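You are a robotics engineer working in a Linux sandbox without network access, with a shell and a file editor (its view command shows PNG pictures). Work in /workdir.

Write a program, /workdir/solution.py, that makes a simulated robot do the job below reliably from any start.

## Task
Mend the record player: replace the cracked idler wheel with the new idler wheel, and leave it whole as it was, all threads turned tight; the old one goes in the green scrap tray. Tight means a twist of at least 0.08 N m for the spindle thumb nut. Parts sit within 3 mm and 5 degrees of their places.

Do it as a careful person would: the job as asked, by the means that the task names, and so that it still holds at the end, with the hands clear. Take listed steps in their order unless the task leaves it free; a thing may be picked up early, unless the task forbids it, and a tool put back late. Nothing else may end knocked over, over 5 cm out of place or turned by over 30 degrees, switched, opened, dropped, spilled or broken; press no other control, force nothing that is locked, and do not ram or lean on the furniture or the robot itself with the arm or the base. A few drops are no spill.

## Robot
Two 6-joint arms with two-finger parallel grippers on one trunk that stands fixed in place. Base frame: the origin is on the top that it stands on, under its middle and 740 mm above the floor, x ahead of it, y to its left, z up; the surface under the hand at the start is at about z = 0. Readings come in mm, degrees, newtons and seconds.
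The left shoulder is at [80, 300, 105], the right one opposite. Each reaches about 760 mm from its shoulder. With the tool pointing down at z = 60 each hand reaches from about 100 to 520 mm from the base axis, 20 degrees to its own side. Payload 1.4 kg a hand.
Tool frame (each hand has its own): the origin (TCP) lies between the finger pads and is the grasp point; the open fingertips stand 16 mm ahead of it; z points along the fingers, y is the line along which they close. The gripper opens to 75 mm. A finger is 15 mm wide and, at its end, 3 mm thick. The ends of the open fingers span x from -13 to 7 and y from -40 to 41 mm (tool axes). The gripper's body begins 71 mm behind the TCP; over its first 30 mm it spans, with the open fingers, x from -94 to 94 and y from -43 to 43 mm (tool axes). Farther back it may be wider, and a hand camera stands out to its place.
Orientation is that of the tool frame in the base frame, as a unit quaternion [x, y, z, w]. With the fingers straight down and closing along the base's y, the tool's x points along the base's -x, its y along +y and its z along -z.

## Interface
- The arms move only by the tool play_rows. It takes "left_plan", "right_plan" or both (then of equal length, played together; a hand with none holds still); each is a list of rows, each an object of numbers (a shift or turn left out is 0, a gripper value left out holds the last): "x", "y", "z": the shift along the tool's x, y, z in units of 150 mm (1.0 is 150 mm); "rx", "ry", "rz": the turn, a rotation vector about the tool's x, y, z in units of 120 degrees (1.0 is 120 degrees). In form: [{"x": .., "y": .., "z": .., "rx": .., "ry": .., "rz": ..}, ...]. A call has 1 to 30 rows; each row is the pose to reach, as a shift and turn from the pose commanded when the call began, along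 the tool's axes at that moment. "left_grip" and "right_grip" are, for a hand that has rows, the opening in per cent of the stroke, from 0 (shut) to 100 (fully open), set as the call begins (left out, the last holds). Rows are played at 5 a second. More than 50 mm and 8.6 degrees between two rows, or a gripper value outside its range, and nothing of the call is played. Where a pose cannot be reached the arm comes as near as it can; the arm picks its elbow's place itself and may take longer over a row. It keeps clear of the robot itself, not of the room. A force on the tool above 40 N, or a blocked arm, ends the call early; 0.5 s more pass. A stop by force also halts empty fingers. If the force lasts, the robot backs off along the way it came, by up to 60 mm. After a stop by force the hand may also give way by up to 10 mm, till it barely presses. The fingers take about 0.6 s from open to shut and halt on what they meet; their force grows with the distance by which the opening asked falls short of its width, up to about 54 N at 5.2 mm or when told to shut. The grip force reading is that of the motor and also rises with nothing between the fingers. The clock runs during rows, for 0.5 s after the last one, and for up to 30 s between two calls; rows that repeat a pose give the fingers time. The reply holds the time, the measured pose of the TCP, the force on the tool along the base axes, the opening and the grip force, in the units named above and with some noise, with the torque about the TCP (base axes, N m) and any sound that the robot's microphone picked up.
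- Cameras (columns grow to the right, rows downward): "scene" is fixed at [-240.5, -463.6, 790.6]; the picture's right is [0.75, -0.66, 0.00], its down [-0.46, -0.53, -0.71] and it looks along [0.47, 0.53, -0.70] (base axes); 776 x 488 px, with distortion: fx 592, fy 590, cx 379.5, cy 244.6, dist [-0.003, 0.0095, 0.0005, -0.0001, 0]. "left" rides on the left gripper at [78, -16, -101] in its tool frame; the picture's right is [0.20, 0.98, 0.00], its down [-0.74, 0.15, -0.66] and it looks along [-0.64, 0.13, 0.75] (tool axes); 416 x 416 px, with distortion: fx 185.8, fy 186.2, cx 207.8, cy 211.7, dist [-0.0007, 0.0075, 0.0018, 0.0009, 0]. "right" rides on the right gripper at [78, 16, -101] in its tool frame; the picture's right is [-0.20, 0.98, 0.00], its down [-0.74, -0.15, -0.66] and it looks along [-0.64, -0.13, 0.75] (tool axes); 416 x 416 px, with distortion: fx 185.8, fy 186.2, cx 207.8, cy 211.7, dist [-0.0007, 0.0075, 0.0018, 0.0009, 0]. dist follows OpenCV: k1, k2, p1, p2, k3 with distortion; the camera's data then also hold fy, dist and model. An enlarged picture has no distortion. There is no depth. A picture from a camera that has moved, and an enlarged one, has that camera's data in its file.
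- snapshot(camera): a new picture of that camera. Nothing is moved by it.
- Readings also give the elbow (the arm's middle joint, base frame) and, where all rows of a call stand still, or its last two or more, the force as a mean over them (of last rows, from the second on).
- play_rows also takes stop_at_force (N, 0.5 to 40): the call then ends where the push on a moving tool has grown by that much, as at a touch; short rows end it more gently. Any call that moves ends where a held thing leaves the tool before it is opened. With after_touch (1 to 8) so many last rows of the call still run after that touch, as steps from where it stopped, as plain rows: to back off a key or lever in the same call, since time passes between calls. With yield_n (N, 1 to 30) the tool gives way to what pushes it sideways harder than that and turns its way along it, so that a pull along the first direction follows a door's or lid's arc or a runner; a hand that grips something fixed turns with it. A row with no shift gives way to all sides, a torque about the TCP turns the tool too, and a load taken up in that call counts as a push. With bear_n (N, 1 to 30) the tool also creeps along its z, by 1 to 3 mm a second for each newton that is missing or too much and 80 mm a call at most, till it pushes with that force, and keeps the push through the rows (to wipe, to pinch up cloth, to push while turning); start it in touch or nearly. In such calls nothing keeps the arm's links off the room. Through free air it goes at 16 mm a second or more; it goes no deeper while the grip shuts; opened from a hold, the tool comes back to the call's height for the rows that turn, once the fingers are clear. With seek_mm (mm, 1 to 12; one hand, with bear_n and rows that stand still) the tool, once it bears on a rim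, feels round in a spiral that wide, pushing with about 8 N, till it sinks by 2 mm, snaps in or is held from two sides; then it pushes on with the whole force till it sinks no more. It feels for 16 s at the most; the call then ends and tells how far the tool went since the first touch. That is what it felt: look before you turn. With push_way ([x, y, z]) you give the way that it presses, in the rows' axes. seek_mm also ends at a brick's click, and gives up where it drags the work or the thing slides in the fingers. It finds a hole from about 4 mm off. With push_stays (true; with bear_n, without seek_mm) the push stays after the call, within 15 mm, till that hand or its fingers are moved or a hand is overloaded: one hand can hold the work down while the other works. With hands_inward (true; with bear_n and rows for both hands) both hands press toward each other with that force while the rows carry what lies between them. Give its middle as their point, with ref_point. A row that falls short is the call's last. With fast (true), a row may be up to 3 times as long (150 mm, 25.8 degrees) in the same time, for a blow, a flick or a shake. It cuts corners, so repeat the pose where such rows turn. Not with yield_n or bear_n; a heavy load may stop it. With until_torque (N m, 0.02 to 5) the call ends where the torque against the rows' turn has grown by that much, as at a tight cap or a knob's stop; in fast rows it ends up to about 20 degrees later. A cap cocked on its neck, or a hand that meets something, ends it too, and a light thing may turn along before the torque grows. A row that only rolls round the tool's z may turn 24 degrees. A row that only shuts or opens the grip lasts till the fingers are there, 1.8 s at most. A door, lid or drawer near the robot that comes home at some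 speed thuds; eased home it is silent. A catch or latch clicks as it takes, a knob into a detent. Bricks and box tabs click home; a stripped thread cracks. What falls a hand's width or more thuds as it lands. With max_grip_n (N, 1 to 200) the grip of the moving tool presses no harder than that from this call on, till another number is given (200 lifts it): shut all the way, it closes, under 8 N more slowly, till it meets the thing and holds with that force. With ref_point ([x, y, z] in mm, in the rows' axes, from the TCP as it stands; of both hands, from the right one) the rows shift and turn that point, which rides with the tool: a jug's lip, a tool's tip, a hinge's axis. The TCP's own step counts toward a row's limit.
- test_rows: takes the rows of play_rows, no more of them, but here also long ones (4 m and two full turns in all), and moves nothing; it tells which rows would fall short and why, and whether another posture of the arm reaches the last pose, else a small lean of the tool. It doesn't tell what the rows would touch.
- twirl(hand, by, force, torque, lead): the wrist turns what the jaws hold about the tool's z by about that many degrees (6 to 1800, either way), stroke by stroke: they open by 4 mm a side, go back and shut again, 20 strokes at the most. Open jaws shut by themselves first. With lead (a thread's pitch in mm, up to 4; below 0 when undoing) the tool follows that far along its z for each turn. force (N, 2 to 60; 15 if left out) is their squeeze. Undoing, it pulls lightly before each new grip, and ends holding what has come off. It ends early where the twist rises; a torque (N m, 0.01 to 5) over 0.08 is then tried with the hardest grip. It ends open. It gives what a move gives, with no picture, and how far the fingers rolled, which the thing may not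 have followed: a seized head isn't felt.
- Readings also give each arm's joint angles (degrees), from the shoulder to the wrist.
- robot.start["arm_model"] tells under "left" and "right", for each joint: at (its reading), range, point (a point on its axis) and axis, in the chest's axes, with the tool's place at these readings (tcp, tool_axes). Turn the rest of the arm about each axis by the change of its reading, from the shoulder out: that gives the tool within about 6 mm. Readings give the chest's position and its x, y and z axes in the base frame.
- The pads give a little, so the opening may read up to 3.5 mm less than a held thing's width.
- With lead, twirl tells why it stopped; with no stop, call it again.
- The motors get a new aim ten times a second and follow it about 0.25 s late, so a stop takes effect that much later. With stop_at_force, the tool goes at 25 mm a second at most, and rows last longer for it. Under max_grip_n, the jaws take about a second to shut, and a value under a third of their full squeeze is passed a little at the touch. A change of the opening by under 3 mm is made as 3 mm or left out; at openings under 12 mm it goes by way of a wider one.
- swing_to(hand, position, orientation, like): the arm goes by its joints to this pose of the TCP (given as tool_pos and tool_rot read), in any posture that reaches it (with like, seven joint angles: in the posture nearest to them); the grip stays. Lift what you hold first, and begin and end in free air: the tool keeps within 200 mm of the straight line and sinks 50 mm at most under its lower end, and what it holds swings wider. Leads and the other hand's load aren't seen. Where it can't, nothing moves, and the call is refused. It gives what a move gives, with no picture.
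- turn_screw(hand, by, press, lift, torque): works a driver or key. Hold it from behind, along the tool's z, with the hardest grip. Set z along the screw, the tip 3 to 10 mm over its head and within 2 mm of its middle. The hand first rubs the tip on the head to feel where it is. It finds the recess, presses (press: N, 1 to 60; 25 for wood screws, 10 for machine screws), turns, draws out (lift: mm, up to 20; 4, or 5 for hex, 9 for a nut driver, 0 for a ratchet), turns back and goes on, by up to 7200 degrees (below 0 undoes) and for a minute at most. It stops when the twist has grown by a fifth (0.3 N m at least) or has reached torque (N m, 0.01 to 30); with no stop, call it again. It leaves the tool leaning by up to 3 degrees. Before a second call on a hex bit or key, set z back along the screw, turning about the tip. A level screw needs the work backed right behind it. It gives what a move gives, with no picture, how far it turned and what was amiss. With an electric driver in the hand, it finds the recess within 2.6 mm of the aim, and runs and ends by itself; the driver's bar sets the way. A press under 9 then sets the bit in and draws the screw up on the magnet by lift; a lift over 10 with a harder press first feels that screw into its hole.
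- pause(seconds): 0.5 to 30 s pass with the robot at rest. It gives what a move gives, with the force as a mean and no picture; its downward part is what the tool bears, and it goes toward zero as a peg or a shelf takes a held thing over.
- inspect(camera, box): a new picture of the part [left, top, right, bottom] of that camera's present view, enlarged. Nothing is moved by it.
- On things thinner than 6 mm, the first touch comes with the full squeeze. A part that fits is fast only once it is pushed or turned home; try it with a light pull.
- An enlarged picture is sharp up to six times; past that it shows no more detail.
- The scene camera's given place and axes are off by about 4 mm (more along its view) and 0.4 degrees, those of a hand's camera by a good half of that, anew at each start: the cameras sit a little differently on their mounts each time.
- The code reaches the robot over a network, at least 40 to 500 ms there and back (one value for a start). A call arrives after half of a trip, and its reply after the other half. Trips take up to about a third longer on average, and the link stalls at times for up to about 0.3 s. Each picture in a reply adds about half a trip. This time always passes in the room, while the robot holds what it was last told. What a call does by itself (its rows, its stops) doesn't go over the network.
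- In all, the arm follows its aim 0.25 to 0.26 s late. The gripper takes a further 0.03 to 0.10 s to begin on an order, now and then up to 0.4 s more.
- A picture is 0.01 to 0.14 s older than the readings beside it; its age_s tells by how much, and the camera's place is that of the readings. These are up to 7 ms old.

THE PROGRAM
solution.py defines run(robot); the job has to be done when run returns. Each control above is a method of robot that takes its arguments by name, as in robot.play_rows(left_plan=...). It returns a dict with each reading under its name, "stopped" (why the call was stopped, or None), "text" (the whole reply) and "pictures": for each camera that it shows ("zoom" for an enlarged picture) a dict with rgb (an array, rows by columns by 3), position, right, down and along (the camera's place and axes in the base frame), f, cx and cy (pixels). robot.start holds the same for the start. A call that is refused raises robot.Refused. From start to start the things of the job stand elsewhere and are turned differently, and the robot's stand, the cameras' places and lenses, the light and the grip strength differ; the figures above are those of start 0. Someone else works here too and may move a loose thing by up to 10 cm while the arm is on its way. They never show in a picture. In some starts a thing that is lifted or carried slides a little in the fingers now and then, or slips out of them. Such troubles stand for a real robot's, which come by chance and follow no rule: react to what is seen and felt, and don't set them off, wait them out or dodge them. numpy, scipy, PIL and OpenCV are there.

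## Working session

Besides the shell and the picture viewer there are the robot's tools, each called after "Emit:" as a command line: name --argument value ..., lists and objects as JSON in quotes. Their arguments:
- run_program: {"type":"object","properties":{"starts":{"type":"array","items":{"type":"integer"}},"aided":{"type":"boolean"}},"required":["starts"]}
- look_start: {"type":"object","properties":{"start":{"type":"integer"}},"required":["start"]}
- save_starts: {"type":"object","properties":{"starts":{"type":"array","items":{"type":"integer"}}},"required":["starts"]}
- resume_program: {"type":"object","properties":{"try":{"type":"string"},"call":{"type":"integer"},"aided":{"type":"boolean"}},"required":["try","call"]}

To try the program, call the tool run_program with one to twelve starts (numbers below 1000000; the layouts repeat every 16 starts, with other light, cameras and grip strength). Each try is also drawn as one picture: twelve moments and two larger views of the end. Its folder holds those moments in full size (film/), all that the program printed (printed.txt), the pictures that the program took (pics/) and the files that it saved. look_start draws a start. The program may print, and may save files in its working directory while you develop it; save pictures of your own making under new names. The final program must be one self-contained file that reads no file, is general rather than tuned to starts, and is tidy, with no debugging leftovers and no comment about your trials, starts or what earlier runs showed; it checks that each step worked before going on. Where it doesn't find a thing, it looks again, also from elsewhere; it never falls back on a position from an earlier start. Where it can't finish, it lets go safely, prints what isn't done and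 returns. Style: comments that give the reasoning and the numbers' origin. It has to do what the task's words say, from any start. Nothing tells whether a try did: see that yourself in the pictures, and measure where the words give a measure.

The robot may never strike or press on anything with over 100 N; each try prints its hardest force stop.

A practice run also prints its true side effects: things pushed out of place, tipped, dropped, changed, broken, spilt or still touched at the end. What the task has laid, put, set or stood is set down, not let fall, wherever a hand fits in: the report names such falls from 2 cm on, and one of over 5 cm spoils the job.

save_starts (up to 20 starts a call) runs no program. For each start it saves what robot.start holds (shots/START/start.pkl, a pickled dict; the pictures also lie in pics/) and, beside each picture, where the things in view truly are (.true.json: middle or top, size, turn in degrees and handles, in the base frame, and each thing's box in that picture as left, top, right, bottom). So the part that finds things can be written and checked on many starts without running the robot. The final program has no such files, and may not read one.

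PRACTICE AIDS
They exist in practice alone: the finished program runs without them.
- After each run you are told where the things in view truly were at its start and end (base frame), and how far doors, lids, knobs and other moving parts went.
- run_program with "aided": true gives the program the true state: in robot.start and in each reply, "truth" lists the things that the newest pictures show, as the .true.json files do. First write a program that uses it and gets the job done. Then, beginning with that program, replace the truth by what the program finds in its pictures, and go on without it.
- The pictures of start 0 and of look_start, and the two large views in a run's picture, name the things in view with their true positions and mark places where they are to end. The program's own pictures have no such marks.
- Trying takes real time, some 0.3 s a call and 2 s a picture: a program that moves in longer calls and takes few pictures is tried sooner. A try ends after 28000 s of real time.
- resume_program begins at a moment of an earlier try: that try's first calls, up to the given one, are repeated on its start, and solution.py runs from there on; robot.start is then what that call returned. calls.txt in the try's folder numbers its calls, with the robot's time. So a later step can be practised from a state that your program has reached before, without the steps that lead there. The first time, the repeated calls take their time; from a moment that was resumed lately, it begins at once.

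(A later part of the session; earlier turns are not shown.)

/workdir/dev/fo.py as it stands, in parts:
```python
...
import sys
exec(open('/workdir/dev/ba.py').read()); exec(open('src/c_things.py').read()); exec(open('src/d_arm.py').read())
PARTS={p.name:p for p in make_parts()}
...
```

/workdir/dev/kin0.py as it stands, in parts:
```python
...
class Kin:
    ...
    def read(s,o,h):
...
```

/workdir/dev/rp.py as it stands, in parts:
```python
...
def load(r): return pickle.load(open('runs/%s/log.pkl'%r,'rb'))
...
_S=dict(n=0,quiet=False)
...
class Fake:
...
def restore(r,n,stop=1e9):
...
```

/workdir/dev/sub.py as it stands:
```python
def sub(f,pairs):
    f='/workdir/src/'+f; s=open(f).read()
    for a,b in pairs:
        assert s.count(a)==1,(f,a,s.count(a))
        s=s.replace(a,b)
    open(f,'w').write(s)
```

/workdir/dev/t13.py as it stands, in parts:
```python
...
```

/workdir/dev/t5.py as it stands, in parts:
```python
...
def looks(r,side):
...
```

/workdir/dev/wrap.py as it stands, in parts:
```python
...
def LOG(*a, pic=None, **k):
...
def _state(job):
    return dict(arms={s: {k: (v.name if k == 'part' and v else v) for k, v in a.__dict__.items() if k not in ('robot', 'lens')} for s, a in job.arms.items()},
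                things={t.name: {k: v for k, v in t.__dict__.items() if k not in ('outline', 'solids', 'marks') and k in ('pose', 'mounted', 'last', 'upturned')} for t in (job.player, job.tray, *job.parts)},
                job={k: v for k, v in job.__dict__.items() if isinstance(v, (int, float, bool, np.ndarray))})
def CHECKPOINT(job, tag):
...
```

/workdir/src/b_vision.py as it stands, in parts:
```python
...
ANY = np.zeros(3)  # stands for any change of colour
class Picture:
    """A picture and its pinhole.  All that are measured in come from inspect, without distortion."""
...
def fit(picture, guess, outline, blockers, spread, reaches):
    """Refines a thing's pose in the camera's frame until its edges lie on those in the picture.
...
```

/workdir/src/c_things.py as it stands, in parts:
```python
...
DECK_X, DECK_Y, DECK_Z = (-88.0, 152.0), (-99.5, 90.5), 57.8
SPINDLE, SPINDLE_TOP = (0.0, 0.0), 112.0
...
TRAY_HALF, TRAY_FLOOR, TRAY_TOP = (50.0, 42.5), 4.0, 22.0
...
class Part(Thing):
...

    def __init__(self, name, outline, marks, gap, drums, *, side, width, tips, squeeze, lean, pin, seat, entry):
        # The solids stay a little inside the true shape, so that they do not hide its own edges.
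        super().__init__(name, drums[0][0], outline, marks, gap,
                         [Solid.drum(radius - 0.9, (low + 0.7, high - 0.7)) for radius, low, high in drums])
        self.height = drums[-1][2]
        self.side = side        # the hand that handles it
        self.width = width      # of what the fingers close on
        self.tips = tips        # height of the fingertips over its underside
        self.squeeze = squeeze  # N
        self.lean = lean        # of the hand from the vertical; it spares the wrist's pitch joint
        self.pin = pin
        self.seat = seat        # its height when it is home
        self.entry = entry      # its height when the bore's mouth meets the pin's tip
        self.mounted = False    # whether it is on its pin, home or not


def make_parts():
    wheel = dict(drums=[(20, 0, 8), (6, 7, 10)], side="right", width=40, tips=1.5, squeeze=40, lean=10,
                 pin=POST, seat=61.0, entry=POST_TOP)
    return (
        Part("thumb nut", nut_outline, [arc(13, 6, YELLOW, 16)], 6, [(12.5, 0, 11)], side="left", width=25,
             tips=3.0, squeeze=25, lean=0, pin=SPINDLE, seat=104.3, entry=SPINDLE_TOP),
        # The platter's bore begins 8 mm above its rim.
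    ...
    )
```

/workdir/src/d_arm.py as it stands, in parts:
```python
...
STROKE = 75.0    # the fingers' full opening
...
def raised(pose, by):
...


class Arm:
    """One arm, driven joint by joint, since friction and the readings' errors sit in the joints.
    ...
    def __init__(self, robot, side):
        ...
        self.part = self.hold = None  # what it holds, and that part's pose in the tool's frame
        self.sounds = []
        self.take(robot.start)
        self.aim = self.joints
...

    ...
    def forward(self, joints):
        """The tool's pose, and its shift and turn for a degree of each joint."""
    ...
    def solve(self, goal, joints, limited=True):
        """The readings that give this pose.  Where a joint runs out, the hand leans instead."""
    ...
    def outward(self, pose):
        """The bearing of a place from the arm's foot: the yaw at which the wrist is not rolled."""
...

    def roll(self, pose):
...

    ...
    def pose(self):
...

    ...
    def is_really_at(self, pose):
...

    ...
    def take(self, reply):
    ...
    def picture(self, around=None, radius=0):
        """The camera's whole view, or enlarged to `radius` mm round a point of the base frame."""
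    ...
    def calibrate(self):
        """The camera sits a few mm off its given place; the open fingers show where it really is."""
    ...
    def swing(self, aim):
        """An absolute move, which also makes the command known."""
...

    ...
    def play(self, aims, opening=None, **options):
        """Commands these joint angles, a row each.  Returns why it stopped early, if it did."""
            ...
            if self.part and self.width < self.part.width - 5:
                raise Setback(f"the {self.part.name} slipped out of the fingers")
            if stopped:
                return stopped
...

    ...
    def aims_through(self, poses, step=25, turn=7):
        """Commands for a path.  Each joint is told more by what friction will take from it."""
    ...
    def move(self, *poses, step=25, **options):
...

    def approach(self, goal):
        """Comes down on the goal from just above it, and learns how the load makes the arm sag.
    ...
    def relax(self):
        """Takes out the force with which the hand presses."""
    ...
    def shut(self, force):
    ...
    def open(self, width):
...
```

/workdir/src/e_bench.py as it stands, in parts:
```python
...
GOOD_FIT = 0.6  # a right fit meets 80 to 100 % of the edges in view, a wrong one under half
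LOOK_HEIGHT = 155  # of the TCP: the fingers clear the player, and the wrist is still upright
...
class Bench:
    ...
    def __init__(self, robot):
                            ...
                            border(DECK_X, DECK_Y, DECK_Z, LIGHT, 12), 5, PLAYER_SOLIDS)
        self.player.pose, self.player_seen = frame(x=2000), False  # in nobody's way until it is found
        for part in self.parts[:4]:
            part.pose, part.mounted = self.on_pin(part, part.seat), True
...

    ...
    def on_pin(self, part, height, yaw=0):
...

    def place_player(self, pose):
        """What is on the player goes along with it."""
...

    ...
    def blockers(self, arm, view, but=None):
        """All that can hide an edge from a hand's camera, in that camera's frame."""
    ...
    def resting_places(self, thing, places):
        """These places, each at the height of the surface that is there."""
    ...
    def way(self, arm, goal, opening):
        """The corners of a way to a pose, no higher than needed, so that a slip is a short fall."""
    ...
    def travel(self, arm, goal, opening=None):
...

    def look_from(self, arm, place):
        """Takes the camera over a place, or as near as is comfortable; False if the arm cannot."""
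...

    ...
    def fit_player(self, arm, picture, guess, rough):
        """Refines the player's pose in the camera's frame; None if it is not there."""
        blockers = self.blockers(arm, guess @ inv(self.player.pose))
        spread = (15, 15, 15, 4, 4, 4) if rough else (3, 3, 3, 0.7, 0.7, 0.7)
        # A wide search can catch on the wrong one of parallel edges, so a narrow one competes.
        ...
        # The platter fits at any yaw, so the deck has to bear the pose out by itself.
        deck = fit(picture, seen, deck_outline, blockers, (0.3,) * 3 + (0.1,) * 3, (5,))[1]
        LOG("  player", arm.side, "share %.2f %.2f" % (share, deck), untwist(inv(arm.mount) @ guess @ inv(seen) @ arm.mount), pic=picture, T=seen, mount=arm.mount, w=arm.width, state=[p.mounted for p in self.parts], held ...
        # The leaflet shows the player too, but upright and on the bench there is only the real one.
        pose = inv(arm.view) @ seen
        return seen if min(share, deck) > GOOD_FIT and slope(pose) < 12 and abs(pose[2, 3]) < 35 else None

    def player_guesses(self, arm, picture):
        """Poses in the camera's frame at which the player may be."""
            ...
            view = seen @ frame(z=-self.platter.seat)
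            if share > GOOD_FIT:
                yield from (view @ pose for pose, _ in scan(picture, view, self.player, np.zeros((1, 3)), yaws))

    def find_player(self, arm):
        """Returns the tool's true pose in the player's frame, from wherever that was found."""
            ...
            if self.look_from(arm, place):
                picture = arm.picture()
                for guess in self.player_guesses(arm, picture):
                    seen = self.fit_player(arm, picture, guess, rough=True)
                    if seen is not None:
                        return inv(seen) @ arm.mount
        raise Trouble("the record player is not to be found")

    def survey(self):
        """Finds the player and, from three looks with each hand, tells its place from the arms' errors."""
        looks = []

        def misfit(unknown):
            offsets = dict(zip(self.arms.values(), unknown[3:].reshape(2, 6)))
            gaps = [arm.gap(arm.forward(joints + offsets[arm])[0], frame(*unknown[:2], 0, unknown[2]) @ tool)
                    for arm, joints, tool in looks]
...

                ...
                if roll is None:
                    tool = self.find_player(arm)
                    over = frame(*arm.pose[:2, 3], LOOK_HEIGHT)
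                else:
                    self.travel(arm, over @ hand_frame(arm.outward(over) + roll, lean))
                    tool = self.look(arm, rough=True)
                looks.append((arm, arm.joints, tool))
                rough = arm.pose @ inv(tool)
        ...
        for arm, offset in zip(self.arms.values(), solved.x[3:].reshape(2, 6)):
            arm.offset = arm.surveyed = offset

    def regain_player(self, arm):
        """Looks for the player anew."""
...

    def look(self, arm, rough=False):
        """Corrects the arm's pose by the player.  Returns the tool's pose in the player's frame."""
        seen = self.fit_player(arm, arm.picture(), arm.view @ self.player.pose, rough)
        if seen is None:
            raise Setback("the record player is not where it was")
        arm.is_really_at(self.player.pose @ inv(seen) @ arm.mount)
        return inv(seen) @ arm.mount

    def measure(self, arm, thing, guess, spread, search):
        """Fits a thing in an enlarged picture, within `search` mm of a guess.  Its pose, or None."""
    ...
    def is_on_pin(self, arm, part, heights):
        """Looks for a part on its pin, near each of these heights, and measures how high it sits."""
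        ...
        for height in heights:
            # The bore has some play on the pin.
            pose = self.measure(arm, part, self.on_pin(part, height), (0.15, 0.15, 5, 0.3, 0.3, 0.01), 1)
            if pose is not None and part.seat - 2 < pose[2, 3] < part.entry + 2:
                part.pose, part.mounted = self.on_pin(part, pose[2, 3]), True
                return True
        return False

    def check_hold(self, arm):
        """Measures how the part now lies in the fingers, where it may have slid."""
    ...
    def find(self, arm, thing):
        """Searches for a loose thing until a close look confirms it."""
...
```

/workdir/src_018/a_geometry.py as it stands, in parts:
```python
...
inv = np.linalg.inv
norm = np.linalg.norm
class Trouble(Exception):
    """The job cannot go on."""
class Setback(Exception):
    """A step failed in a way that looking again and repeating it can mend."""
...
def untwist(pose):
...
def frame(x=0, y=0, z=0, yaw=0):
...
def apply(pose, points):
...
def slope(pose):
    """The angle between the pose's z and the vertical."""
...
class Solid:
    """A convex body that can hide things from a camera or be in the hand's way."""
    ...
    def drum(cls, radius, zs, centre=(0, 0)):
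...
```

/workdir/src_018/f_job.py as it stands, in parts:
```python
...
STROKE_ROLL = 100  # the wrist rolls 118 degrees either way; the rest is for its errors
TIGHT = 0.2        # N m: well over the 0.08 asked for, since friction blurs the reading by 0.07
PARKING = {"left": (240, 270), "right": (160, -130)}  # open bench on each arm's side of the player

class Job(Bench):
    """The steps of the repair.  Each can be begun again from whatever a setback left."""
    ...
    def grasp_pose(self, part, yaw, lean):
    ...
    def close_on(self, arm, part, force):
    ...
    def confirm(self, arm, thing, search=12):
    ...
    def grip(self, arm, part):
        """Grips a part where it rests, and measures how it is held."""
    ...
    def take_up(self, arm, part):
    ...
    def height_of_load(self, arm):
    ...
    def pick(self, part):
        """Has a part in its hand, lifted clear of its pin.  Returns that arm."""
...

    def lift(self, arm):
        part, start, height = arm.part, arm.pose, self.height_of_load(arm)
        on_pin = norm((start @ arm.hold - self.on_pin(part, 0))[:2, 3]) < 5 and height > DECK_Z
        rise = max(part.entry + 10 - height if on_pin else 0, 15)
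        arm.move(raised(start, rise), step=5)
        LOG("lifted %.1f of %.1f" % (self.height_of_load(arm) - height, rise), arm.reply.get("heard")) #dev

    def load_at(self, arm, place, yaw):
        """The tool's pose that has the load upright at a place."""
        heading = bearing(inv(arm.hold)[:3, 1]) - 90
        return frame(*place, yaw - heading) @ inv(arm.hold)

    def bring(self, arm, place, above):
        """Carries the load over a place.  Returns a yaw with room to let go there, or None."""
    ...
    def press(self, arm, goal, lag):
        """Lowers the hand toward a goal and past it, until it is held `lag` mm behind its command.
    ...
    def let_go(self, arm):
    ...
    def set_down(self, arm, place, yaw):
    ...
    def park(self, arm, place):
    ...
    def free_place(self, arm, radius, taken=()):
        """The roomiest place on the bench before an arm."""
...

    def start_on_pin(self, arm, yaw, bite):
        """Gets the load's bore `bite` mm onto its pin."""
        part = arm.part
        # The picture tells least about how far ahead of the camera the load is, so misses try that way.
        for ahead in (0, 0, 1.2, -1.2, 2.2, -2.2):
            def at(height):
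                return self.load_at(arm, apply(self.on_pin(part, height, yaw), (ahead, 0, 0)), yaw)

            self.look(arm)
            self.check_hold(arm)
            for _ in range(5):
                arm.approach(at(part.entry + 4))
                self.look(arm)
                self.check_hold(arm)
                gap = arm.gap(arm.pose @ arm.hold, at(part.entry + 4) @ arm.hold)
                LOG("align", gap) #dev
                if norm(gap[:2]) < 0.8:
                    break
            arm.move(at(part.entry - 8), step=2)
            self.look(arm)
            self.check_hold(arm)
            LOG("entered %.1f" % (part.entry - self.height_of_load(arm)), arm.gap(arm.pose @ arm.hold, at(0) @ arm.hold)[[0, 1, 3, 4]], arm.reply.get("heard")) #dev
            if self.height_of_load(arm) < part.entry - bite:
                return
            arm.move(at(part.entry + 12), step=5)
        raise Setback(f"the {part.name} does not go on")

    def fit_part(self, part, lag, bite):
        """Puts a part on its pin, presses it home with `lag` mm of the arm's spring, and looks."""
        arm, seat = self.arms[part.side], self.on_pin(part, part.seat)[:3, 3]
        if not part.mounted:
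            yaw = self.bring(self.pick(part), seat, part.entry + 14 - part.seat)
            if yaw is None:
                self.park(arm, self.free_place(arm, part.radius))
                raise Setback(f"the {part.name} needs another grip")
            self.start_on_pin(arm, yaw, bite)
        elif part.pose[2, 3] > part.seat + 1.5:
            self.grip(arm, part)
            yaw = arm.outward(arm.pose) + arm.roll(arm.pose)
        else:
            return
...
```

View /workdir/m.png

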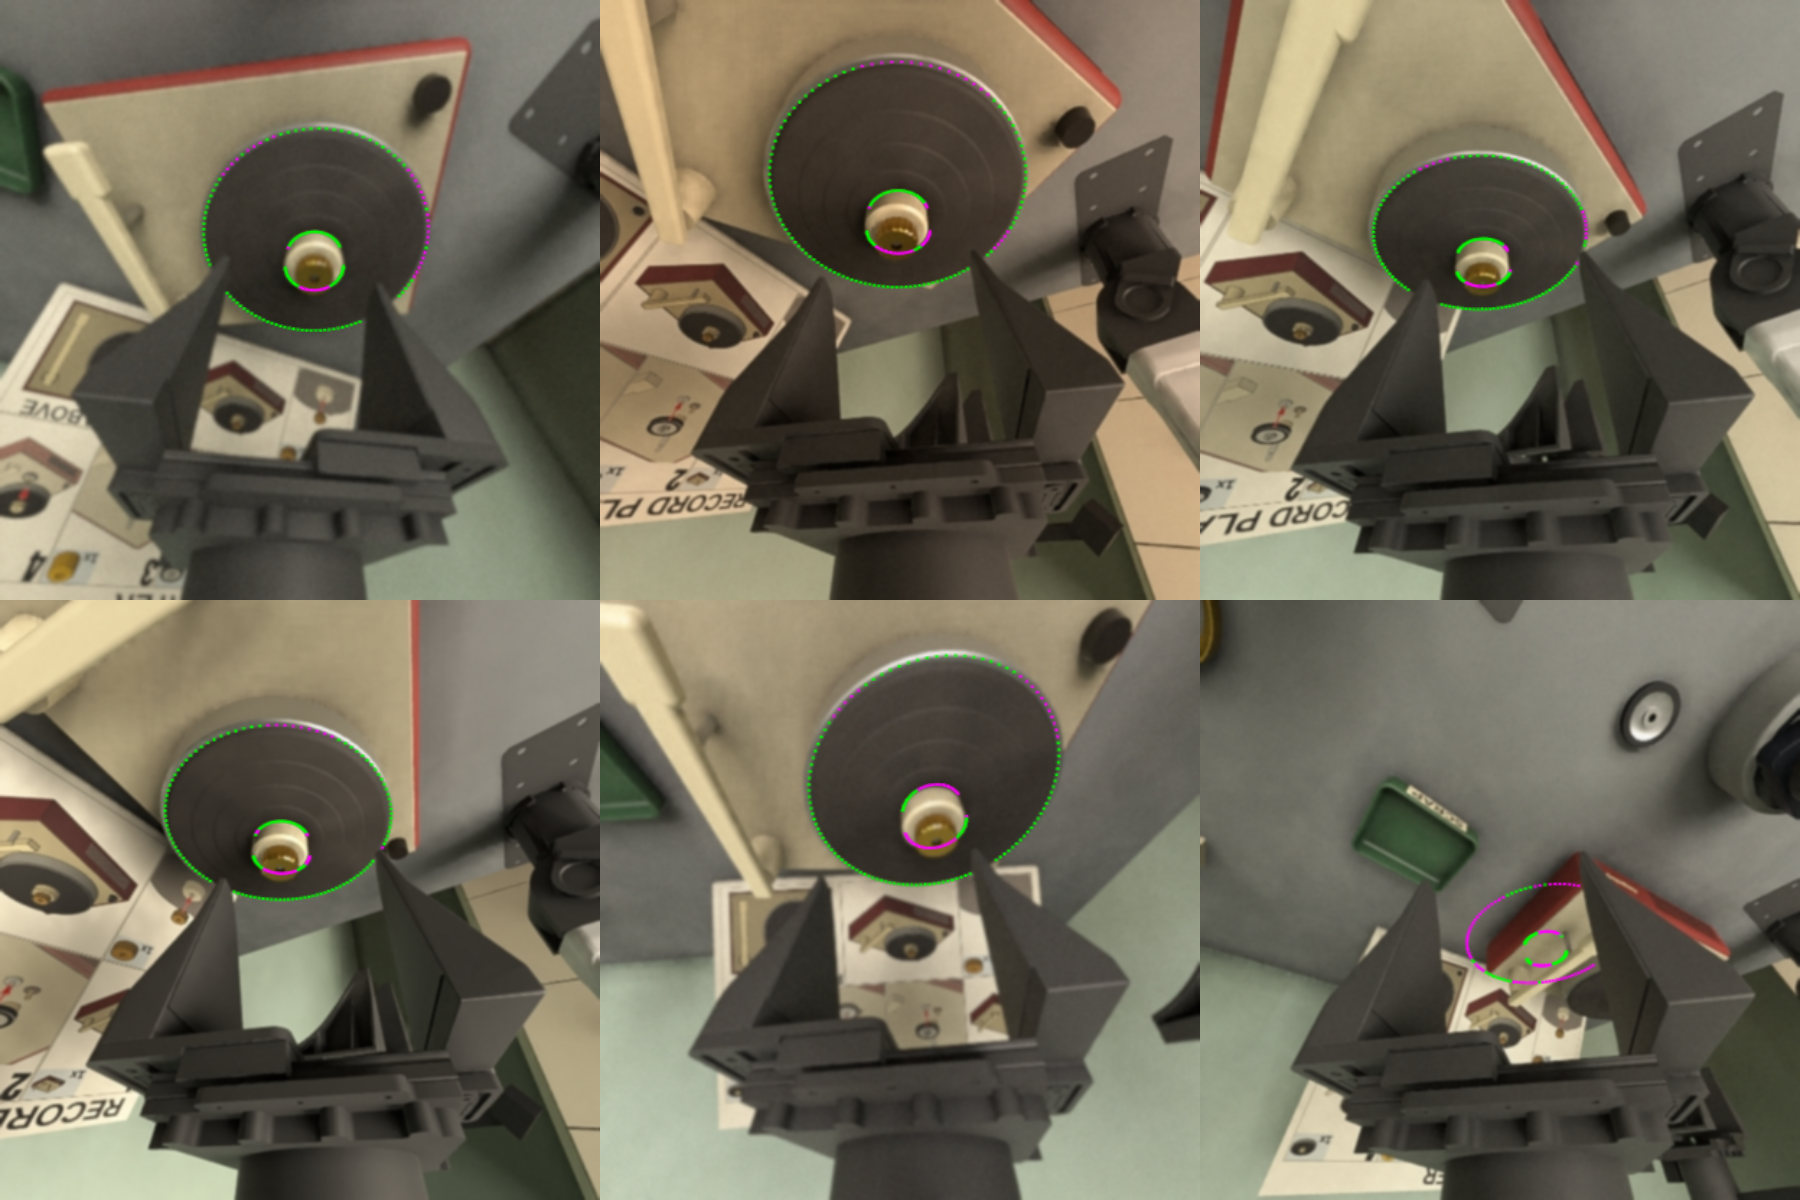

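```bash
cd /workdir && python3 - <<'E'
exec(open('dev/sub.py').read())
sub('e_bench.py',[
("""        blockers = self.blockers(arm, guess @ inv(self.player.pose))
        spread = (15,""","""        blockers = self.blockers(arm, guess @ inv(self.player.pose))
        spread = (15,"""),
("""        deck = fit(picture, seen, deck_outline, blockers, (0.3,) * 3 + (0.1,) * 3, (5,))[1]
""","""        blockers = self.blockers(arm, seen @ inv(self.player.pose))
        deck = fit(picture, seen, deck_outline, blockers, (0.3,) * 3 + (0.1,) * 3, (5,))[1]
"""),
("""            if share > GOOD_FIT:
                yield from (view""","""            if share > 0.5:  # the nut hides a part of the hub
                yield from (view"""),
])
E
python3 dev/t13.py | head -4
cat > dev/t15.py <<'E'
# every logged look: deck share at the logged pose, and sighting from a wrong belief
exec(open('/workdir/dev/rp.py').read())
_S['quiet']=True; rng=np.random.default_rng(0)
for r in sys.argv[1:]:
  L=load(r); out=[]; cps=sorted(L['cp']); low=[]
  for f in L['fits']:
    n=f['call']
    if not f['tag'].startswith('player') or n<cps[1]: continue
    job,_=restore(r,max(c for c in cps if c<n)); job.player_seen=True; side=L['calls'][n][1]['camera']; arm=job.arms[side]; k=n
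    while L['calls'][k][0] in('inspect','test_rows'): k-=1
    arm.take(L['calls'][k][2]); arm.offset=arm.surveyed; p=Picture(L['calls'][n][2]['pictures']['zoom'])
    for q,m in zip(job.parts,f['state']):
        q.mounted=m
        if m: q.pose=job.on_pin(q,q.seat)
        elif q.pose is not None and q.pose[2,3]>50: q.pose=None
    arm.part={q.name:q for q in job.parts}.get(f['held']); arm.hold=f['hold']
    d=fit(p,f['T'],deck_outline,job.blockers(arm,f['T']@inv(job.player.pose)),(.3,)*3+(.1,)*3,(5,))[1]
    if d<.8: low.append('%s%d:%.2f'%(side[0],n,d))
    if not f['state'][1] and rng.random()<.3:
        job.place_player(frame(50,40,0)@job.player.pose@frame(yaw=14)); res=None
        for g in job.player_guesses(arm,p):
            res=job.fit_player(arm,p,g,True)
            if res is not None: break
        out.append('%s%d%s:'%(side[0],n,(f['held'] or ' ')[0])+('NONE' if res is None else '%.1f'%norm(untwist(inv(res)@f['T']))))
  print(r,'low deck',*low); print('   moved',*out)
E
time python3 dev/t15.py 018_start0 018_start2 018_start4
```

```text
018_start9 l10:6,11,2/-0 l12:5,13,-1/-0 l14:9,10,2/-0 r18:-4,-5,2/-2 r22:NONE r25:NONE
018_start2 l10:8,-9,-0/-4 l12:6,-4,-0/-4 l14:8,-15,2/-4 r18:5,-18,-4/2 r22:NONE r25:NONE
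018_start4 l10:2,-20,0/-2 l12:4,-17,2/-1 l14:-1,-26,2/-2 r18:4,-13,-3/-2 r22:NONE r25:NONE
018_start0 l10:-7,-0,-1/-2 l12:-8,-3,1/-2 l14:-8,-3,-2/-2 r18:-6,29,12/1 r20:NONE r22:-10,33,14/2 l25:-8,-3,-3/-2
018_start0 low deck r229:0.74 l315:0.56
   moved l141 :0.1 l144 :0.0 l147 :0.1 r185 :0.1 r223n:0.8 r229n:15.0 l247 :NONE l253 :NONE l258i:0.1 l309p:36.2
018_start2 low deck r226:0.77 l303:0.62
   moved r232 :0.1 l244 :0.0 l255i:0.1 l261i:0.0 l285p:21.6 l294p:0.5 l297p:0.5
018_start4 low deck l397:0.49
   moved l164 :0.1 l167 :0.0 l173 :0.1 r193 :1.2 r202 :0.1 l349i:0.0 l379p:0.5 l391p:1.3
real	1m49.261s
user	1m39.874s
sys	0m11.761s
```

```bash
cd /workdir && grep -h "left the tool" runs/01*/log.txt | head -3; python3 - <<'E'
exec(open('dev/sub.py').read())
sub('d_arm.py',[
("""                raise Setback(f"the {self.part.name} slipped out of the fingers")
""","""                part, self.part, self.trim = self.part, None, np.zeros(6)
                part.pose = frame(*(self.pose @ self.hold)[:3, 3])
                raise Setback(f"the {part.name} slipped out of the fingers")
"""),
])
sub('c_things.py',[
("pin, seat, entry):","pin, seat, entry,\n                 play=0.2):"),
("""        self.mounted = False """,'''        self.play = play        # how far off its pin it may seem; a crisp outline needs no such help
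        self.mounted = False '''),
("seat=104.3, entry=SPINDLE_TOP),","seat=104.3, entry=SPINDLE_TOP, play=3),"),
])
sub('e_bench.py',[
("""        self.player.pose, self.player_seen = frame(x=2000), False  # in nobody's way until it is found
""","""        self.player.pose = frame(x=2000)  # in nobody's way until it is found
        self.player_seen = self.player_missed = False
"""),
('''"""Refines the player's pose in the camera's frame; None if it is not there."""''','''"""Refines the player's pose in the camera's frame.  Returns it, and how well it fits."""'''),
("""        return seen if min(share, deck) > GOOD_FIT and slope(pose) < 12 and abs(pose[2, 3]) < 35 else None
""","""        return seen, min(share, deck) if slope(pose) < 12 and abs(pose[2, 3]) < 35 else 0
"""),
("""                for guess in self.player_guesses(arm, picture):
                    seen = self.fit_player(arm, picture, guess, rough=True)
                    if seen is not None:
                        return inv(seen) @ arm.mount
""","""                seen, share = max((self.fit_player(arm, picture, guess, rough=True)
                                   for guess in self.player_guesses(arm, picture)),
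                                  key=lambda found: found[1], default=(None, 0))
                if share > GOOD_FIT:
                    self.player_missed = False
                    return inv(seen) @ arm.mount
"""),
("""        seen = self.fit_player(arm, arm.picture(), arm.view @ self.player.pose, rough)
        if seen is None:
            raise Setback("the record player is not where it was")
        arm.is_really_at(self.player.pose @ inv(seen) @ arm.mount)
        return inv(seen) @ arm.mount
""","""        picture = arm.picture()
        for rough in (False, True):
            seen, share = self.fit_player(arm, picture, arm.view @ self.player.pose, rough)
            if share > GOOD_FIT + 0.15 * rough:  # the freer the fit, the better it has to be
                return arm.is_really_at(self.player.pose @ inv(seen) @ arm.mount)
        self.player_missed = True
        raise Setback("the record player is not where it was")
"""),
('''    def look(self, arm, rough=False):
        """Corrects the arm's pose by the player.  Returns the tool's pose in the player's frame."""
''','''    def look(self, arm):
        """Corrects the arm's pose by the player."""
'''),
("""                    tool = self.look(arm, rough=True)
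""","""                    seen, share = self.fit_player(arm, arm.picture(), arm.view @ self.player.pose, rough=True)
                    if share <= GOOD_FIT:
                        continue
                    tool = inv(seen) @ arm.mount
"""),
("""            # The bore has some play on the pin.
            pose = self.measure(arm, part, self.on_pin(part, height), (0.15, 0.15, 5, 0.3, 0.3, 0.01), 1)
            if pose is not None and part.seat - 2 < pose[2, 3] < part.entry + 2:
                part.pose, part.mounted = self.on_pin(part, pose[2, 3]), True
                return True
        return False
""","""            pose = self.measure(arm, part, self.on_pin(part, height), (part.play, part.play, 5, 0.3, 0.3, 0.01), 1)
            if pose is not None and self.is_over_pin(part, pose, 3) and part.seat - 2 < pose[2, 3] < part.entry:
                part.pose, part.mounted = self.on_pin(part, pose[2, 3]), True
                return True
        return False

    def find_spindle(self, arm):
        \"\"\"A look goes mostly by the platter, which has a millimetre of play; the tip itself is exact.\"\"\"
        self.look(arm)
        pose = self.measure(arm, self.spindle, self.player.pose @ frame(*SPINDLE, SPINDLE_TOP), (3, 3) + (0.01,) * 4, 2)
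        if pose is not None:
            self.nut.pin = apply(inv(self.player.pose), pose[:3, 3])[:2]
        LOG("spindle", self.nut.pin) #dev
"""),
("""    def place_player(self, pose):""","""    def is_over_pin(self, part, pose, within):
        return norm((pose - self.on_pin(part, 0))[:2, 3]) < within

    def place_player(self, pose):"""),
("""        looks = []

        def misfit""","""        looks = []
        for arm in self.arms.values():
            arm.offset = arm.surveyed

        def misfit"""),
("""        arm.offset = arm.surveyed
        tool = self.find_player(arm)
""","""        tool = self.find_player(arm)
"""),
])
s=open('src/f_job.py').read()
a=s.index("    def lift(self"); b=s.index("    def load_at(")
s=s[:a]+'''    def lift(self, arm):
        part, start, height = arm.part, arm.pose, self.height_of_load(arm)
        on_pin = self.is_over_pin(part, start @ arm.hold, 5) and height > DECK_Z
        rise = max(part.entry + 10 - height if on_pin else 0, 15)
        for extra in (0, 12):  # 10 N more for a clip that sits tight
            arm.move(raised(start, rise + extra), step=5)
            LOG("lifted %.1f of %.1f" % (self.height_of_load(arm) - height, rise)) #dev
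            if self.height_of_load(arm) > height + rise - 8:
                return
        self.let_go(arm)
        raise Setback(f"the {part.name} does not come off")

'''+s[b:]
a=s.index("    def start_on_pin(")
s=s[:a]+'''    def start_on_pin(self, arm, yaw, bite):
        """Gets the load's bore `bite` mm onto its pin."""
        part = arm.part
        # The pins' tips guide it in from 1.5 mm off.  After two misses it tries all round.
        for aside in ((0, 0), (0, 0), (1.2, 0), (-1.2, 0), (0, 1.2), (0, -1.2), (2.2, 0), (-2.2, 0)):
            def at(height):
                return self.load_at(arm, apply(self.on_pin(part, height, yaw), (*aside, 0)), yaw)

            self.watch_load(arm)
            for _ in range(5):
                arm.approach(at(part.entry + 4))
                self.watch_load(arm)
                gap = arm.gap(arm.pose @ arm.hold, at(part.entry + 4) @ arm.hold)
                LOG("align", gap) #dev
                if norm(gap[:2]) < 0.8:
                    break
            arm.move(at(part.entry - 8), step=2)
            self.watch_load(arm)
            LOG("entered %.1f" % (part.entry - self.height_of_load(arm)), arm.gap(arm.pose @ arm.hold, at(0) @ arm.hold)[[0, 1, 3, 4]]) #dev
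            if self.height_of_load(arm) < part.entry - bite and self.is_over_pin(part, arm.pose @ arm.hold, 2.5):
                return
            arm.move(at(part.entry + 12), step=5)
        raise Setback(f"the {part.name} does not go on")

    def watch_load(self, arm):
        self.look(arm)
        self.check_hold(arm)

    def fit_part(self, part, lags, bite):
        """Puts a part on its pin, presses it home with the arm's spring, and looks."""
        arm, seat = self.arms[part.side], self.on_pin(part, part.seat)[:3, 3]
        if part.mounted:
            self.grip(arm, part)
            yaw = arm.outward(arm.pose) + arm.roll(arm.pose)
        else:
            yaw = self.bring(self.pick(part), seat, part.entry + 14 - part.seat)
            if yaw is None:
                self.park(arm, self.free_place(arm, part.radius))
                raise Setback(f"the {part.name} needs another grip")
            self.start_on_pin(arm, yaw, bite)
        arm.sounds.clear()
        for lag in lags:
            if "snap" not in arm.sounds:
                self.press(arm, self.load_at(arm, seat, yaw), lag)
        self.let_go(arm)
        arm.move(raised(arm.pose, 15), step=8)
        if not self.is_on_pin(arm, part, [part.pose[2, 3], part.seat]) or part.pose[2, 3] > part.seat + 2:
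            raise Setback(f"the {part.name} is not home")
        LOG("seated %.1f" % (part.pose[2, 3] - part.seat), arm.sounds) #dev
        part.pose = self.on_pin(part, part.seat)

    # ---- the thumb nut

    def nut_pose(self, roll, rise=0):
        return raised(self.grasp_pose(self.nut, self.arms["left"].outward(self.nut.pose) + roll, 0), rise)

    def see_nut(self, arm):
        if not self.is_on_pin(arm, self.nut, [self.nut.pose[2, 3]]):
            self.nut.mounted = False
            raise Setback("the thumb nut is not on the spindle")

    def grip_nut(self, arm, roll):
        """Rolls the open hand round to one end of a stroke and grips the nut on the spindle."""
        arm.play([arm.aim] + arm.aims_through([self.nut_pose(roll, 7)], turn=24), opening=44, fast=True)
        for _ in range(3):
            arm.approach(self.nut_pose(roll))
            self.see_nut(arm)
            gap = arm.gap(arm.pose, self.nut_pose(roll))
            LOG("at nut z %.2f" % self.nut.pose[2, 3], gap) #dev
            # Any lower and the fingertips would take the platter's hub with them.
            if norm(gap[:2]) < 2 and -2.5 < gap[2] < 2:
                break
        self.close_on(arm, self.nut, self.nut.squeeze)

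    def come_to_nut(self, arm, roll):
        self.travel(arm, self.nut_pose(roll, 25), 44)
        self.look(arm)

    def unscrew(self, arm):
        nut = self.nut
        self.come_to_nut(arm, -STROKE_ROLL)
        for _ in range(STROKES):
            self.grip_nut(arm, -STROKE_ROLL)
            hold = inv(arm.pose) @ nut.pose
            arm.play(arm.aims_through([self.nut_pose(STROKE_ROLL, 0.5)], turn=20), fast=True)
            if nut.pose[2, 3] < nut.seat + 4.3:  # the thread is 6 mm long
                continue
            # A pull of some 10 N: a free nut follows it by 9 mm, one on its thread by what the pads give.
            before = arm.pose
            arm.move(raised(before, 11), step=6)
            LOG("pull %.1f" % (arm.pose[2, 3] - before[2, 3]), arm.reply["left_wrist_force"]) #dev
            if arm.pose[2, 3] - before[2, 3] > 6.5:
                nut.pose = arm.pose @ hold
                self.take_up(arm, nut)
                return self.lift(arm)
            arm.relax()
        raise Trouble("the thumb nut does not come off")

    def start_nut(self, arm):
        nut = self.nut
        # From this high the camera sees the spindle's tip under the nut.
        top = self.on_pin(nut, SPINDLE_TOP + 30)
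        yaw = arm.outward(top) + STROKE_ROLL
        self.pick(nut).offset = arm.surveyed
        self.travel(arm, self.load_at(arm, top[:3, 3], yaw))
        self.find_spindle(arm)
        self.start_on_pin(arm, yaw, 1.2)
        nut.pose, nut.mounted, arm.part = self.on_pin(nut, self.height_of_load(arm)), True, None
        arm.relax()

    def turn_home(self, arm):
        """Screws the gripped nut down until two strokes in a row stall at the tightening torque."""
        nut, stalls = self.nut, 0
        for _ in range(STROKES):
            last_turns = nut.pose[2, 3] < nut.seat + 1.5  # slowly, so that the stop comes in time
            push = (arm.pose - self.nut_pose(STROKE_ROLL))[2, 3] - 3.5  # some 3 N make the thread catch
            aims = arm.aims_through([self.nut_pose(STROKE_ROLL, push), self.nut_pose(-STROKE_ROLL, push)],
                                    turn=6 if last_turns else 20)
            stopped = arm.play(aims, until_torque=TIGHT, fast=not last_turns)
            LOG("stroke", stopped, "roll %.0f" % arm.roll(arm.pose), arm.reply["left_wrist_torque"], arm.reply["left_wrist_force"], arm.width) #dev
            stalls = stalls + 1 if stopped and last_turns else 0
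            arm.relax()
            if stalls >= 2 and arm.roll(arm.pose) > STROKE_ROLL - 45:
                arm.open(44)
                arm.move(raised(arm.pose, 15), step=8)
                return self.see_nut(arm)
            self.grip_nut(arm, STROKE_ROLL)
        raise Trouble("the thumb nut does not come tight")

    # ---- the steps

    def get_ready(self):
        for arm in self.arms.values():
            arm.swing(arm.solve(arm.home, arm.joints))
            arm.open(STROKE)
            arm.calibrate()
            LOG("mount", untwist(inv(inv(arm.lens.pose) @ arm.forward(Arm(self.robot, arm.side).joints)[0]) @ arm.mount)) #dev

    def remove_nut(self, arm):
        if self.nut.mounted:
            self.unscrew(arm)
        for_platter = Solid.drum(self.platter.radius, (0, 40), self.free_place(arm, self.platter.radius))
        self.park(self.pick(self.nut), self.free_place(arm, self.nut.radius, [for_platter]))

    def remove_platter(self, arm):
        self.park(self.pick(self.platter), self.free_place(arm, self.platter.radius))

    def remove_clip(self, arm):
        # It waits on the deck, from where it cannot fall far, out of the right hand's way.
        self.park(self.pick(self.clip), apply(self.player.pose, (-35, -40, DECK_Z)))

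    def scrap_old_wheel(self, arm):
        wheel = self.old_wheel
        self.find(arm, self.tray)
        if not wheel.mounted and arm.part is not wheel:
            self.find(arm, wheel)
            if self.is_in_tray(wheel):
                return
        yaw = self.bring(self.pick(wheel), apply(self.tray.pose, (0, 0, TRAY_FLOOR)), 40)
        if yaw is None:
            raise Setback("the hand has no room over the scrap tray")
        self.confirm(arm, self.tray, search=25)
        self.set_down(arm, apply(self.tray.pose, (0, 0, TRAY_FLOOR)), yaw)
        self.confirm(arm, wheel)
        if not self.is_in_tray(wheel):
            raise Setback("the cracked wheel is not in the scrap tray")

    def fit_new_wheel(self, arm):
        self.fit_part(self.new_wheel, [5], 3.5)

    def fit_clip(self, arm):
        self.fit_part(self.clip, [22, 32], 1.5)  # some 20 N and, if it has not snapped, 28 N

    def fit_platter(self, arm):
        self.fit_part(self.platter, [5], 3.5)

    def screw_on(self, arm):
        if self.nut.mounted:
            self.come_to_nut(arm, STROKE_ROLL)
            self.grip_nut(arm, STROKE_ROLL)
        else:
            self.start_nut(arm)
            CHECKPOINT(self, "nut entered") #dev
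        self.turn_home(arm)

    # ---- seeing it through

    def back_off(self, arm):
        """Frees a hand from whatever it is at, keeping its load if it still has one."""
        arm.relax()
        if arm.part:
            arm.shut(arm.part.squeeze)
            self.lift(arm)
        else:
            if arm.width > 5:  # it may be shut on something
                arm.open(min(arm.width + 12, STROKE))
            arm.move(raised(arm.pose, np.clip(LOOK_HEIGHT - arm.pose[2, 3], 0, 35)), step=8)
        arm.offset = arm.surveyed

    def take_stock(self, arm):
        """After a setback: a part that got loose has either slid down its pin or lies about."""
        loose = [part for part in self.parts if part.pose is not None and not part.mounted]
        at_pin = [part for part in loose if self.is_over_pin(part, part.pose, 12)]
        for part in loose:
            part.pose = frame(*self.resting_places(part, part.pose[None, :3, 3])[0])
        if at_pin or self.player_missed:
            self.regain_player(arm)
        for part in at_pin:
            self.is_on_pin(arm, part, part.seat + np.array([0, 3, 6]))

    def withdraw(self, but=None):
        for arm in self.arms.values():
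            if arm is not but and norm((arm.pose - arm.home)[:3, 3]) > 40:
                self.travel(arm, arm.home)

    def persist(self, step, arm):
        """Does a step with one arm, or with both if that is None, and repeats it after a setback."""
        for attempt in range(ATTEMPTS):
            try:
                if attempt and arm:
                    self.back_off(arm)
                    self.take_stock(arm)
                self.withdraw(but=arm)
                return step(arm) if arm else step()
            except (Setback, self.robot.Refused) as setback:
                LOG("SETBACK", setback) #dev
                reason = setback
        raise Trouble(reason)

    def give_up(self, arm):
        """Puts down what the hand holds and takes it out of the way."""
        for _ in range(3):
            try:
                self.back_off(arm)
                if arm.part:
                    self.park(arm, self.free_place(arm, arm.part.radius))
                return self.travel(arm, arm.home)
            except (Setback, Trouble, self.robot.Refused) as trouble:
                print(f"The {arm.side} hand is not clear yet: {trouble}.")

    def mend(self, first=0):
        left, right = self.arms.values()
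        steps = [("get the hands ready", self.get_ready, None),
                 ("find the record player", self.survey, None),
                 ("take the thumb nut off", self.remove_nut, left),
                 ("take the platter off", self.remove_platter, left),
                 ("take the idler clip off", self.remove_clip, left),
                 ("put the cracked wheel into the scrap tray", self.scrap_old_wheel, right),
                 ("fit the new wheel", self.fit_new_wheel, right),
                 ("fit the idler clip", self.fit_clip, left),
                 ("fit the platter", self.fit_platter, left),
                 ("screw the thumb nut tight", self.screw_on, left),
                 ("take the hands clear", self.withdraw, None)]
        for done, (_, step, arm) in enumerate(steps):
            if done < first: continue #dev
            CHECKPOINT(self, done) #dev
            try:
                self.persist(step, arm)
            except Trouble as trouble:
                print(f"Stopped, since {trouble}.  Not done: {'; '.join(name for name, _, _ in steps[done:])}.")
                for hand in [arm] if arm else [left, right]:
                    self.give_up(hand)
                return
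        print("The record player is mended.")


def run(robot):
    Job(robot).mend()
'''
s=s.replace("PARKING = {","STROKES = 24       # twice what the thread's six turns take\nATTEMPTS = 8\nPARKING = {")
open('src/f_job.py','w').write(s)
sub('e_bench.py',[("""    def place_player(self, pose):""","""    def is_in_tray(self, part):
        x, y, z = apply(inv(self.tray.pose), part.pose[:3, 3])
        return abs(x) < TRAY_HALF[0] - 10 and abs(y) < TRAY_HALF[1] - 10 and z < TRAY_TOP

    def place_player(self, pose):""")])
E
grep -n "heard" src/*.py | cut -c1-150; python3 - <<'E'
import pickle
L=pickle.load(open('/workdir/runs/018_start2/log.pkl','rb'))
o=L['calls'][263][2]; print({k:v for k,v in o.items() if k in('heard','stopped')}, o['text'][-200:])
E
```

```text
102 168s !! play_rows ['stopped in row 5 (left hand): the held thing left the tool; the commanded pose is now the measured one']
src/d_arm.py:146:        self.sounds += re.findall(r"heard: (.*)", reply["text"])
src/f_job.py:109:            LOG("press %.1f" % depth, "behind %.1f" % behind, "load z %.1f" % self.height_of_load(arm), arm.reply.get("heard"), arm.r
{'stopped': None, 'heard': 'snap'} 9.9, 368.2]
left joints allow a turn about the tool's z of: [120.0, -130.0]
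chest position: [0.2, -0.2, 104.9]
chest axes: [[1.0, 0.0, 0.0001], [0.0, 1.0, 0.0001], [-0.0001, -0.0001, 1.0]]
heard: snap
```

```bash
cd /workdir && python3 - <<'E'
exec(open('dev/sub.py').read())
sub('d_arm.py',[("        self.sounds = []\n","        self.heard = \"\"\n"),
("""        self.sounds += re.findall(r"heard: (.*)", reply["text"])
""","""        self.heard += reply.get("heard") or ""
""")])
sub('f_job.py',[
("""        rise = max(part.entry + 10 - height if on_pin else 0, 15)
        for extra in (0, 12):  # 10 N more for a clip that sits tight
""","""        rise = max(part.entry + 10 - height if on_pin else 0, min(15, LOOK_HEIGHT - start[2, 3]), 0)
        for extra in (0, 12):  # 10 N more for a clip that sits tight
"""),
("            if self.height_of_load(arm) > height + rise - 8:\n","            if not on_pin or self.height_of_load(arm) > min(height + rise - 8, part.entry):\n"),
("""    def fit_part(self, part, lags, bite):
        \"\"\"Puts a part on its pin, presses it home with the arm's spring, and looks.\"\"\"
        arm, seat = self.arms[part.side], self.on_pin(part, part.seat)[:3, 3]
        if part.mounted:
""","""    def fit_part(self, arm, part, snaps=False):
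        \"\"\"Puts a part on its pin, presses it home, and looks.\"\"\"
        seat = self.on_pin(part, part.seat)[:3, 3]
        if part.mounted:
            if part.pose[2, 3] < part.seat + 2 and not snaps:
                return
"""),
("""            self.start_on_pin(arm, yaw, bite)
        arm.sounds.clear()
        for lag in lags:
            if "snap" not in arm.sounds:
""","""            self.start_on_pin(arm, yaw, 3.5)
        arm.heard = ""
        for lag in (22, 32) if snaps else (5,):  # for the clip some 20 N and, if need be, 28 N
            if "snap" not in arm.heard:
"""),
("(part.pose[2, 3] - part.seat), arm.sounds)","(part.pose[2, 3] - part.seat), arm.heard)"),
("""        self.pick(nut).offset = arm.surveyed
""","""        self.pick(nut)
        arm.offset = arm.surveyed
"""),
("self.fit_part(self.new_wheel, [5], 3.5)","self.fit_part(arm, self.new_wheel)"),
("self.fit_part(self.clip, [22, 32], 1.5)  # some 20 N and, if it has not snapped, 28 N","self.fit_part(arm, self.clip, snaps=True)"),
("self.fit_part(self.platter, [5], 3.5)","self.fit_part(arm, self.platter)"),
("""                if attempt and arm:
                    self.back_off(arm)
                    self.take_stock(arm)
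                self.withdraw(but=arm)
                return step(arm) if arm else step()
""","""                if arm is None:
                    return step()
                if attempt:
                    self.back_off(arm)
                    self.take_stock(arm)
                self.withdraw(but=arm)
                return step(arm)
"""),
("""    def withdraw(self, but=None):
        for arm in self.arms.values():
            if arm is not but and norm((arm.pose - arm.home)[:3, 3]) > 40:
                self.travel(arm, arm.home)

""",""),
])
sub('e_bench.py',[
("""    def look_from(self""","""    def withdraw(self, but=None):
        for arm in self.arms.values():
            if arm is not but and norm((arm.pose - arm.home)[:3, 3]) > 40:
                self.travel(arm, arm.home)

    def look_from(self"""),
("""        for arm in self.arms.values():
            arm.offset = arm.surveyed

        def misfit""","""        self.withdraw()

        def misfit"""),
])
E
cat > dev/x2.py <<'E'
def _run(robot):
    job=Job(robot); job.mend()
    where=[t for t in robot.start['truth'] if t['name']=='turntable platter'][0]['centre'][:2]
    arm=job.arms['left']
    if not job.nut.mounted or job.nut.pose[2,3]>106: return
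    if norm(np.subtract(where,(266,98)))<3:
        for sq,tq in ((25,.3),(25,.5),(60,.5),(60,.8),(60,1.2),(60,2)):
            job.nut.squeeze=sq
            if tq==.3: job.come_to_nut(arm,STROKE_ROLL)
            job.grip_nut(arm,STROKE_ROLL)
            st=arm.play(arm.aims_through([job.nut_pose(STROKE_ROLL-90)],turn=4),until_torque=tq)
            LOG('TEST',sq,tq,st,'roll %.0f'%arm.roll(arm.pose),arm.reply['left_wrist_torque'],arm.heard); arm.relax()
        arm.open(44); arm.move(raised(arm.pose,20))
    if norm(np.subtract(where,(249,128)))<3:
        job.come_to_nut(arm,-STROKE_ROLL); job.grip_nut(arm,-STROKE_ROLL)
        for k in range(1,14):
            arm.play(arm.aims_through([job.nut_pose(-STROKE_ROLL+k*3)],turn=4)[-1:]*3)
            LOG('TEST','roll %.1f'%arm.roll(arm.pose),'lag %.1f'%(arm.aim-arm.joints)[5],arm.reply['left_wrist_torque'])
        arm.relax(); arm.open(44); arm.move(raised(arm.pose,20))
E
sed -i "s/('pose', 'mounted', 'last', 'upturned')/('pose', 'mounted', 'pin')/" dev/wrap.py
python3 -m pyflakes src/f_job.py 2>/dev/null | grep -v "undefined name" | head; cat > dev/t16.py <<'E'
exec(open('/workdir/dev/rp.py').read())
L=load('018_start0'); job=Job(Fake(L,0,60))
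try: job.mend()
except End as e: print('end',e)
E
python3 dev/t16.py | cut -c1-150; sh dev/mk.sh - 0 x2.py
```

```text
3 mount [-4.3  -2.7   1.38  0.15 -0.03 -0.12]
6 mount [ 1.24 -0.95  0.78  0.08 -0.18 -0.05]
7   scene platter [(array([264., 104.,  62.]), 0.95), (array([ 44., 268.,  62.]), 0.55), (array([280., 104.,  62.]), 0.48)]
8   turn 0.0 room 12.0
10   player left share 0.97 0.99 [-0.58  0.61 -0.62  0.61  0.64  0.27]
10 survey [270.67 107.16 -97.74   0.    -0.12  -0.12  -0.16   2.63  -0.02   0.     0.     0.     0.     0.     0.  ] worst 1.3
12   player left share 0.92 0.96 [-2.52  0.37 -0.24  0.29 -0.04  0.13]
12 survey [272.28 103.61 -96.63  -0.     0.56  -0.94  -0.16   2.65   1.02   0.     0.     0.     0.     0.     0.  ] worst 1.3
14   player left share 0.98 1.00 [-0.32 -2.2   0.67  0.22  1.02 -0.2 ]
14 survey [272.92 103.57 -95.74   0.     0.72  -1.05  -0.03   2.86   1.96   0.     0.     0.     0.     0.     0.  ] worst 1.6
16   turn 0.0 room 12.0
18   player right share 0.85 0.94 [-1.15 -1.99 -1.84 -0.97  0.76 -2.06]
18   player right share 0.85 0.94 [-1.15 -2.05 -1.88 -1.03  0.78 -2.04]
18   player right share 0.85 0.94 [-1.07 -1.9  -1.66 -0.87  0.66 -2.08]
18 survey [261.54  89.44 -98.78   3.49   1.12  -1.51   0.03   2.84   2.38  -1.39   1.14  -0.34   4.86   1.58   2.06] worst 2.4
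20   player right share 0.91 0.90 [-0.41 -1.39 -0.86 -0.29 -1.24  0.61]
20 survey [262.08  90.34 -98.66   3.3    1.05  -1.44   0.02   2.84   2.31  -1.31   0.98  -0.22   4.59   2.02   2.26] worst 2.3
22   player right share 0.97 0.97 [-0.18 -0.36  2.9   0.36  0.68 -0.1 ]
22 survey [262.78  90.94 -98.46   3.12   1.07  -1.45   0.03   2.84   2.33  -1.21   1.21  -0.4    4.55   2.4    2.2 ] worst 2.4
25   player left share 0.97 1.00 [-0.27 -1.06 -0.27  0.01  0.5  -0.22]
28   player left share 0.97 1.00 [ 0.28 -0.22  0.57 -0.1   0.22 -0.06]
29   measure thumb nut share 0.89 [ 0.3   0.2   0.2   0.02  0.01 -0.  ]
29 at nut z 104.50 [ 0.07  1.36  2.55 -0.09  0.13  0.33]
31   player left share 0.98 1.00 [-1.32  0.31 -0.21  0.03  0.08  0.38]
32   measure thumb nut share 0.86 [ 0.31  0.17  0.09  0.03  0.01 -0.  ]
32 at nut z 104.59 [ 1.23  0.8  -0.88  0.18  0.06  0.09]
33 shut thumb nut 23.9
37   player left share 0.97 1.00 [ 1.76 -0.31 -0.37 -0.08 -0.01 -0.47]
38   measure thumb nut share 0.88 [0.37 0.22 0.56 0.02 0.01 0.  ]
38 at nut z 105.15 [-0.73 -1.24 -0.59 -0.08 -0.08 -0.46]
39 shut thumb nut 23.9
43   player left share 0.97 1.00 [-0.33 -0.14  0.2   0.08 -0.13 -0.02]
44   measure thumb nut share 0.90 [ 0.32  0.14  0.5   0.02  0.01 -0.  ]
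44 at nut z 105.65 [ 0.77 -1.15  1.27 -0.3  -0.11 -0.04]
45 shut thumb nut 23.1
49   player left share 0.96 1.00 [-0.44 -0.09  0.12  0.04 -0.05  0.11]
50   measure thumb nut share 0.88 [ 0.37  0.14  0.65  0.02  0.01 -0.  ]
50 at nut z 106.30 [ 0.27  0.62  1.28 -0.28 -0.11  0.29]
51 shut thumb nut 23.9
55   player left share 0.98 1.00 [-1.61  0.12  0.23  0.02  0.03  0.26]
56   measure thumb nut share 0.89 [ 0.31  0.18  0.52  0.02  0.01 -0.  ]
56 at nut z 106.82 [0.25 0.03 0.84 0.02 0.14 0.09]
57 shut thumb nut 23.5
end (61, 'inspect')
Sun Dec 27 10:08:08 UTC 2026
```

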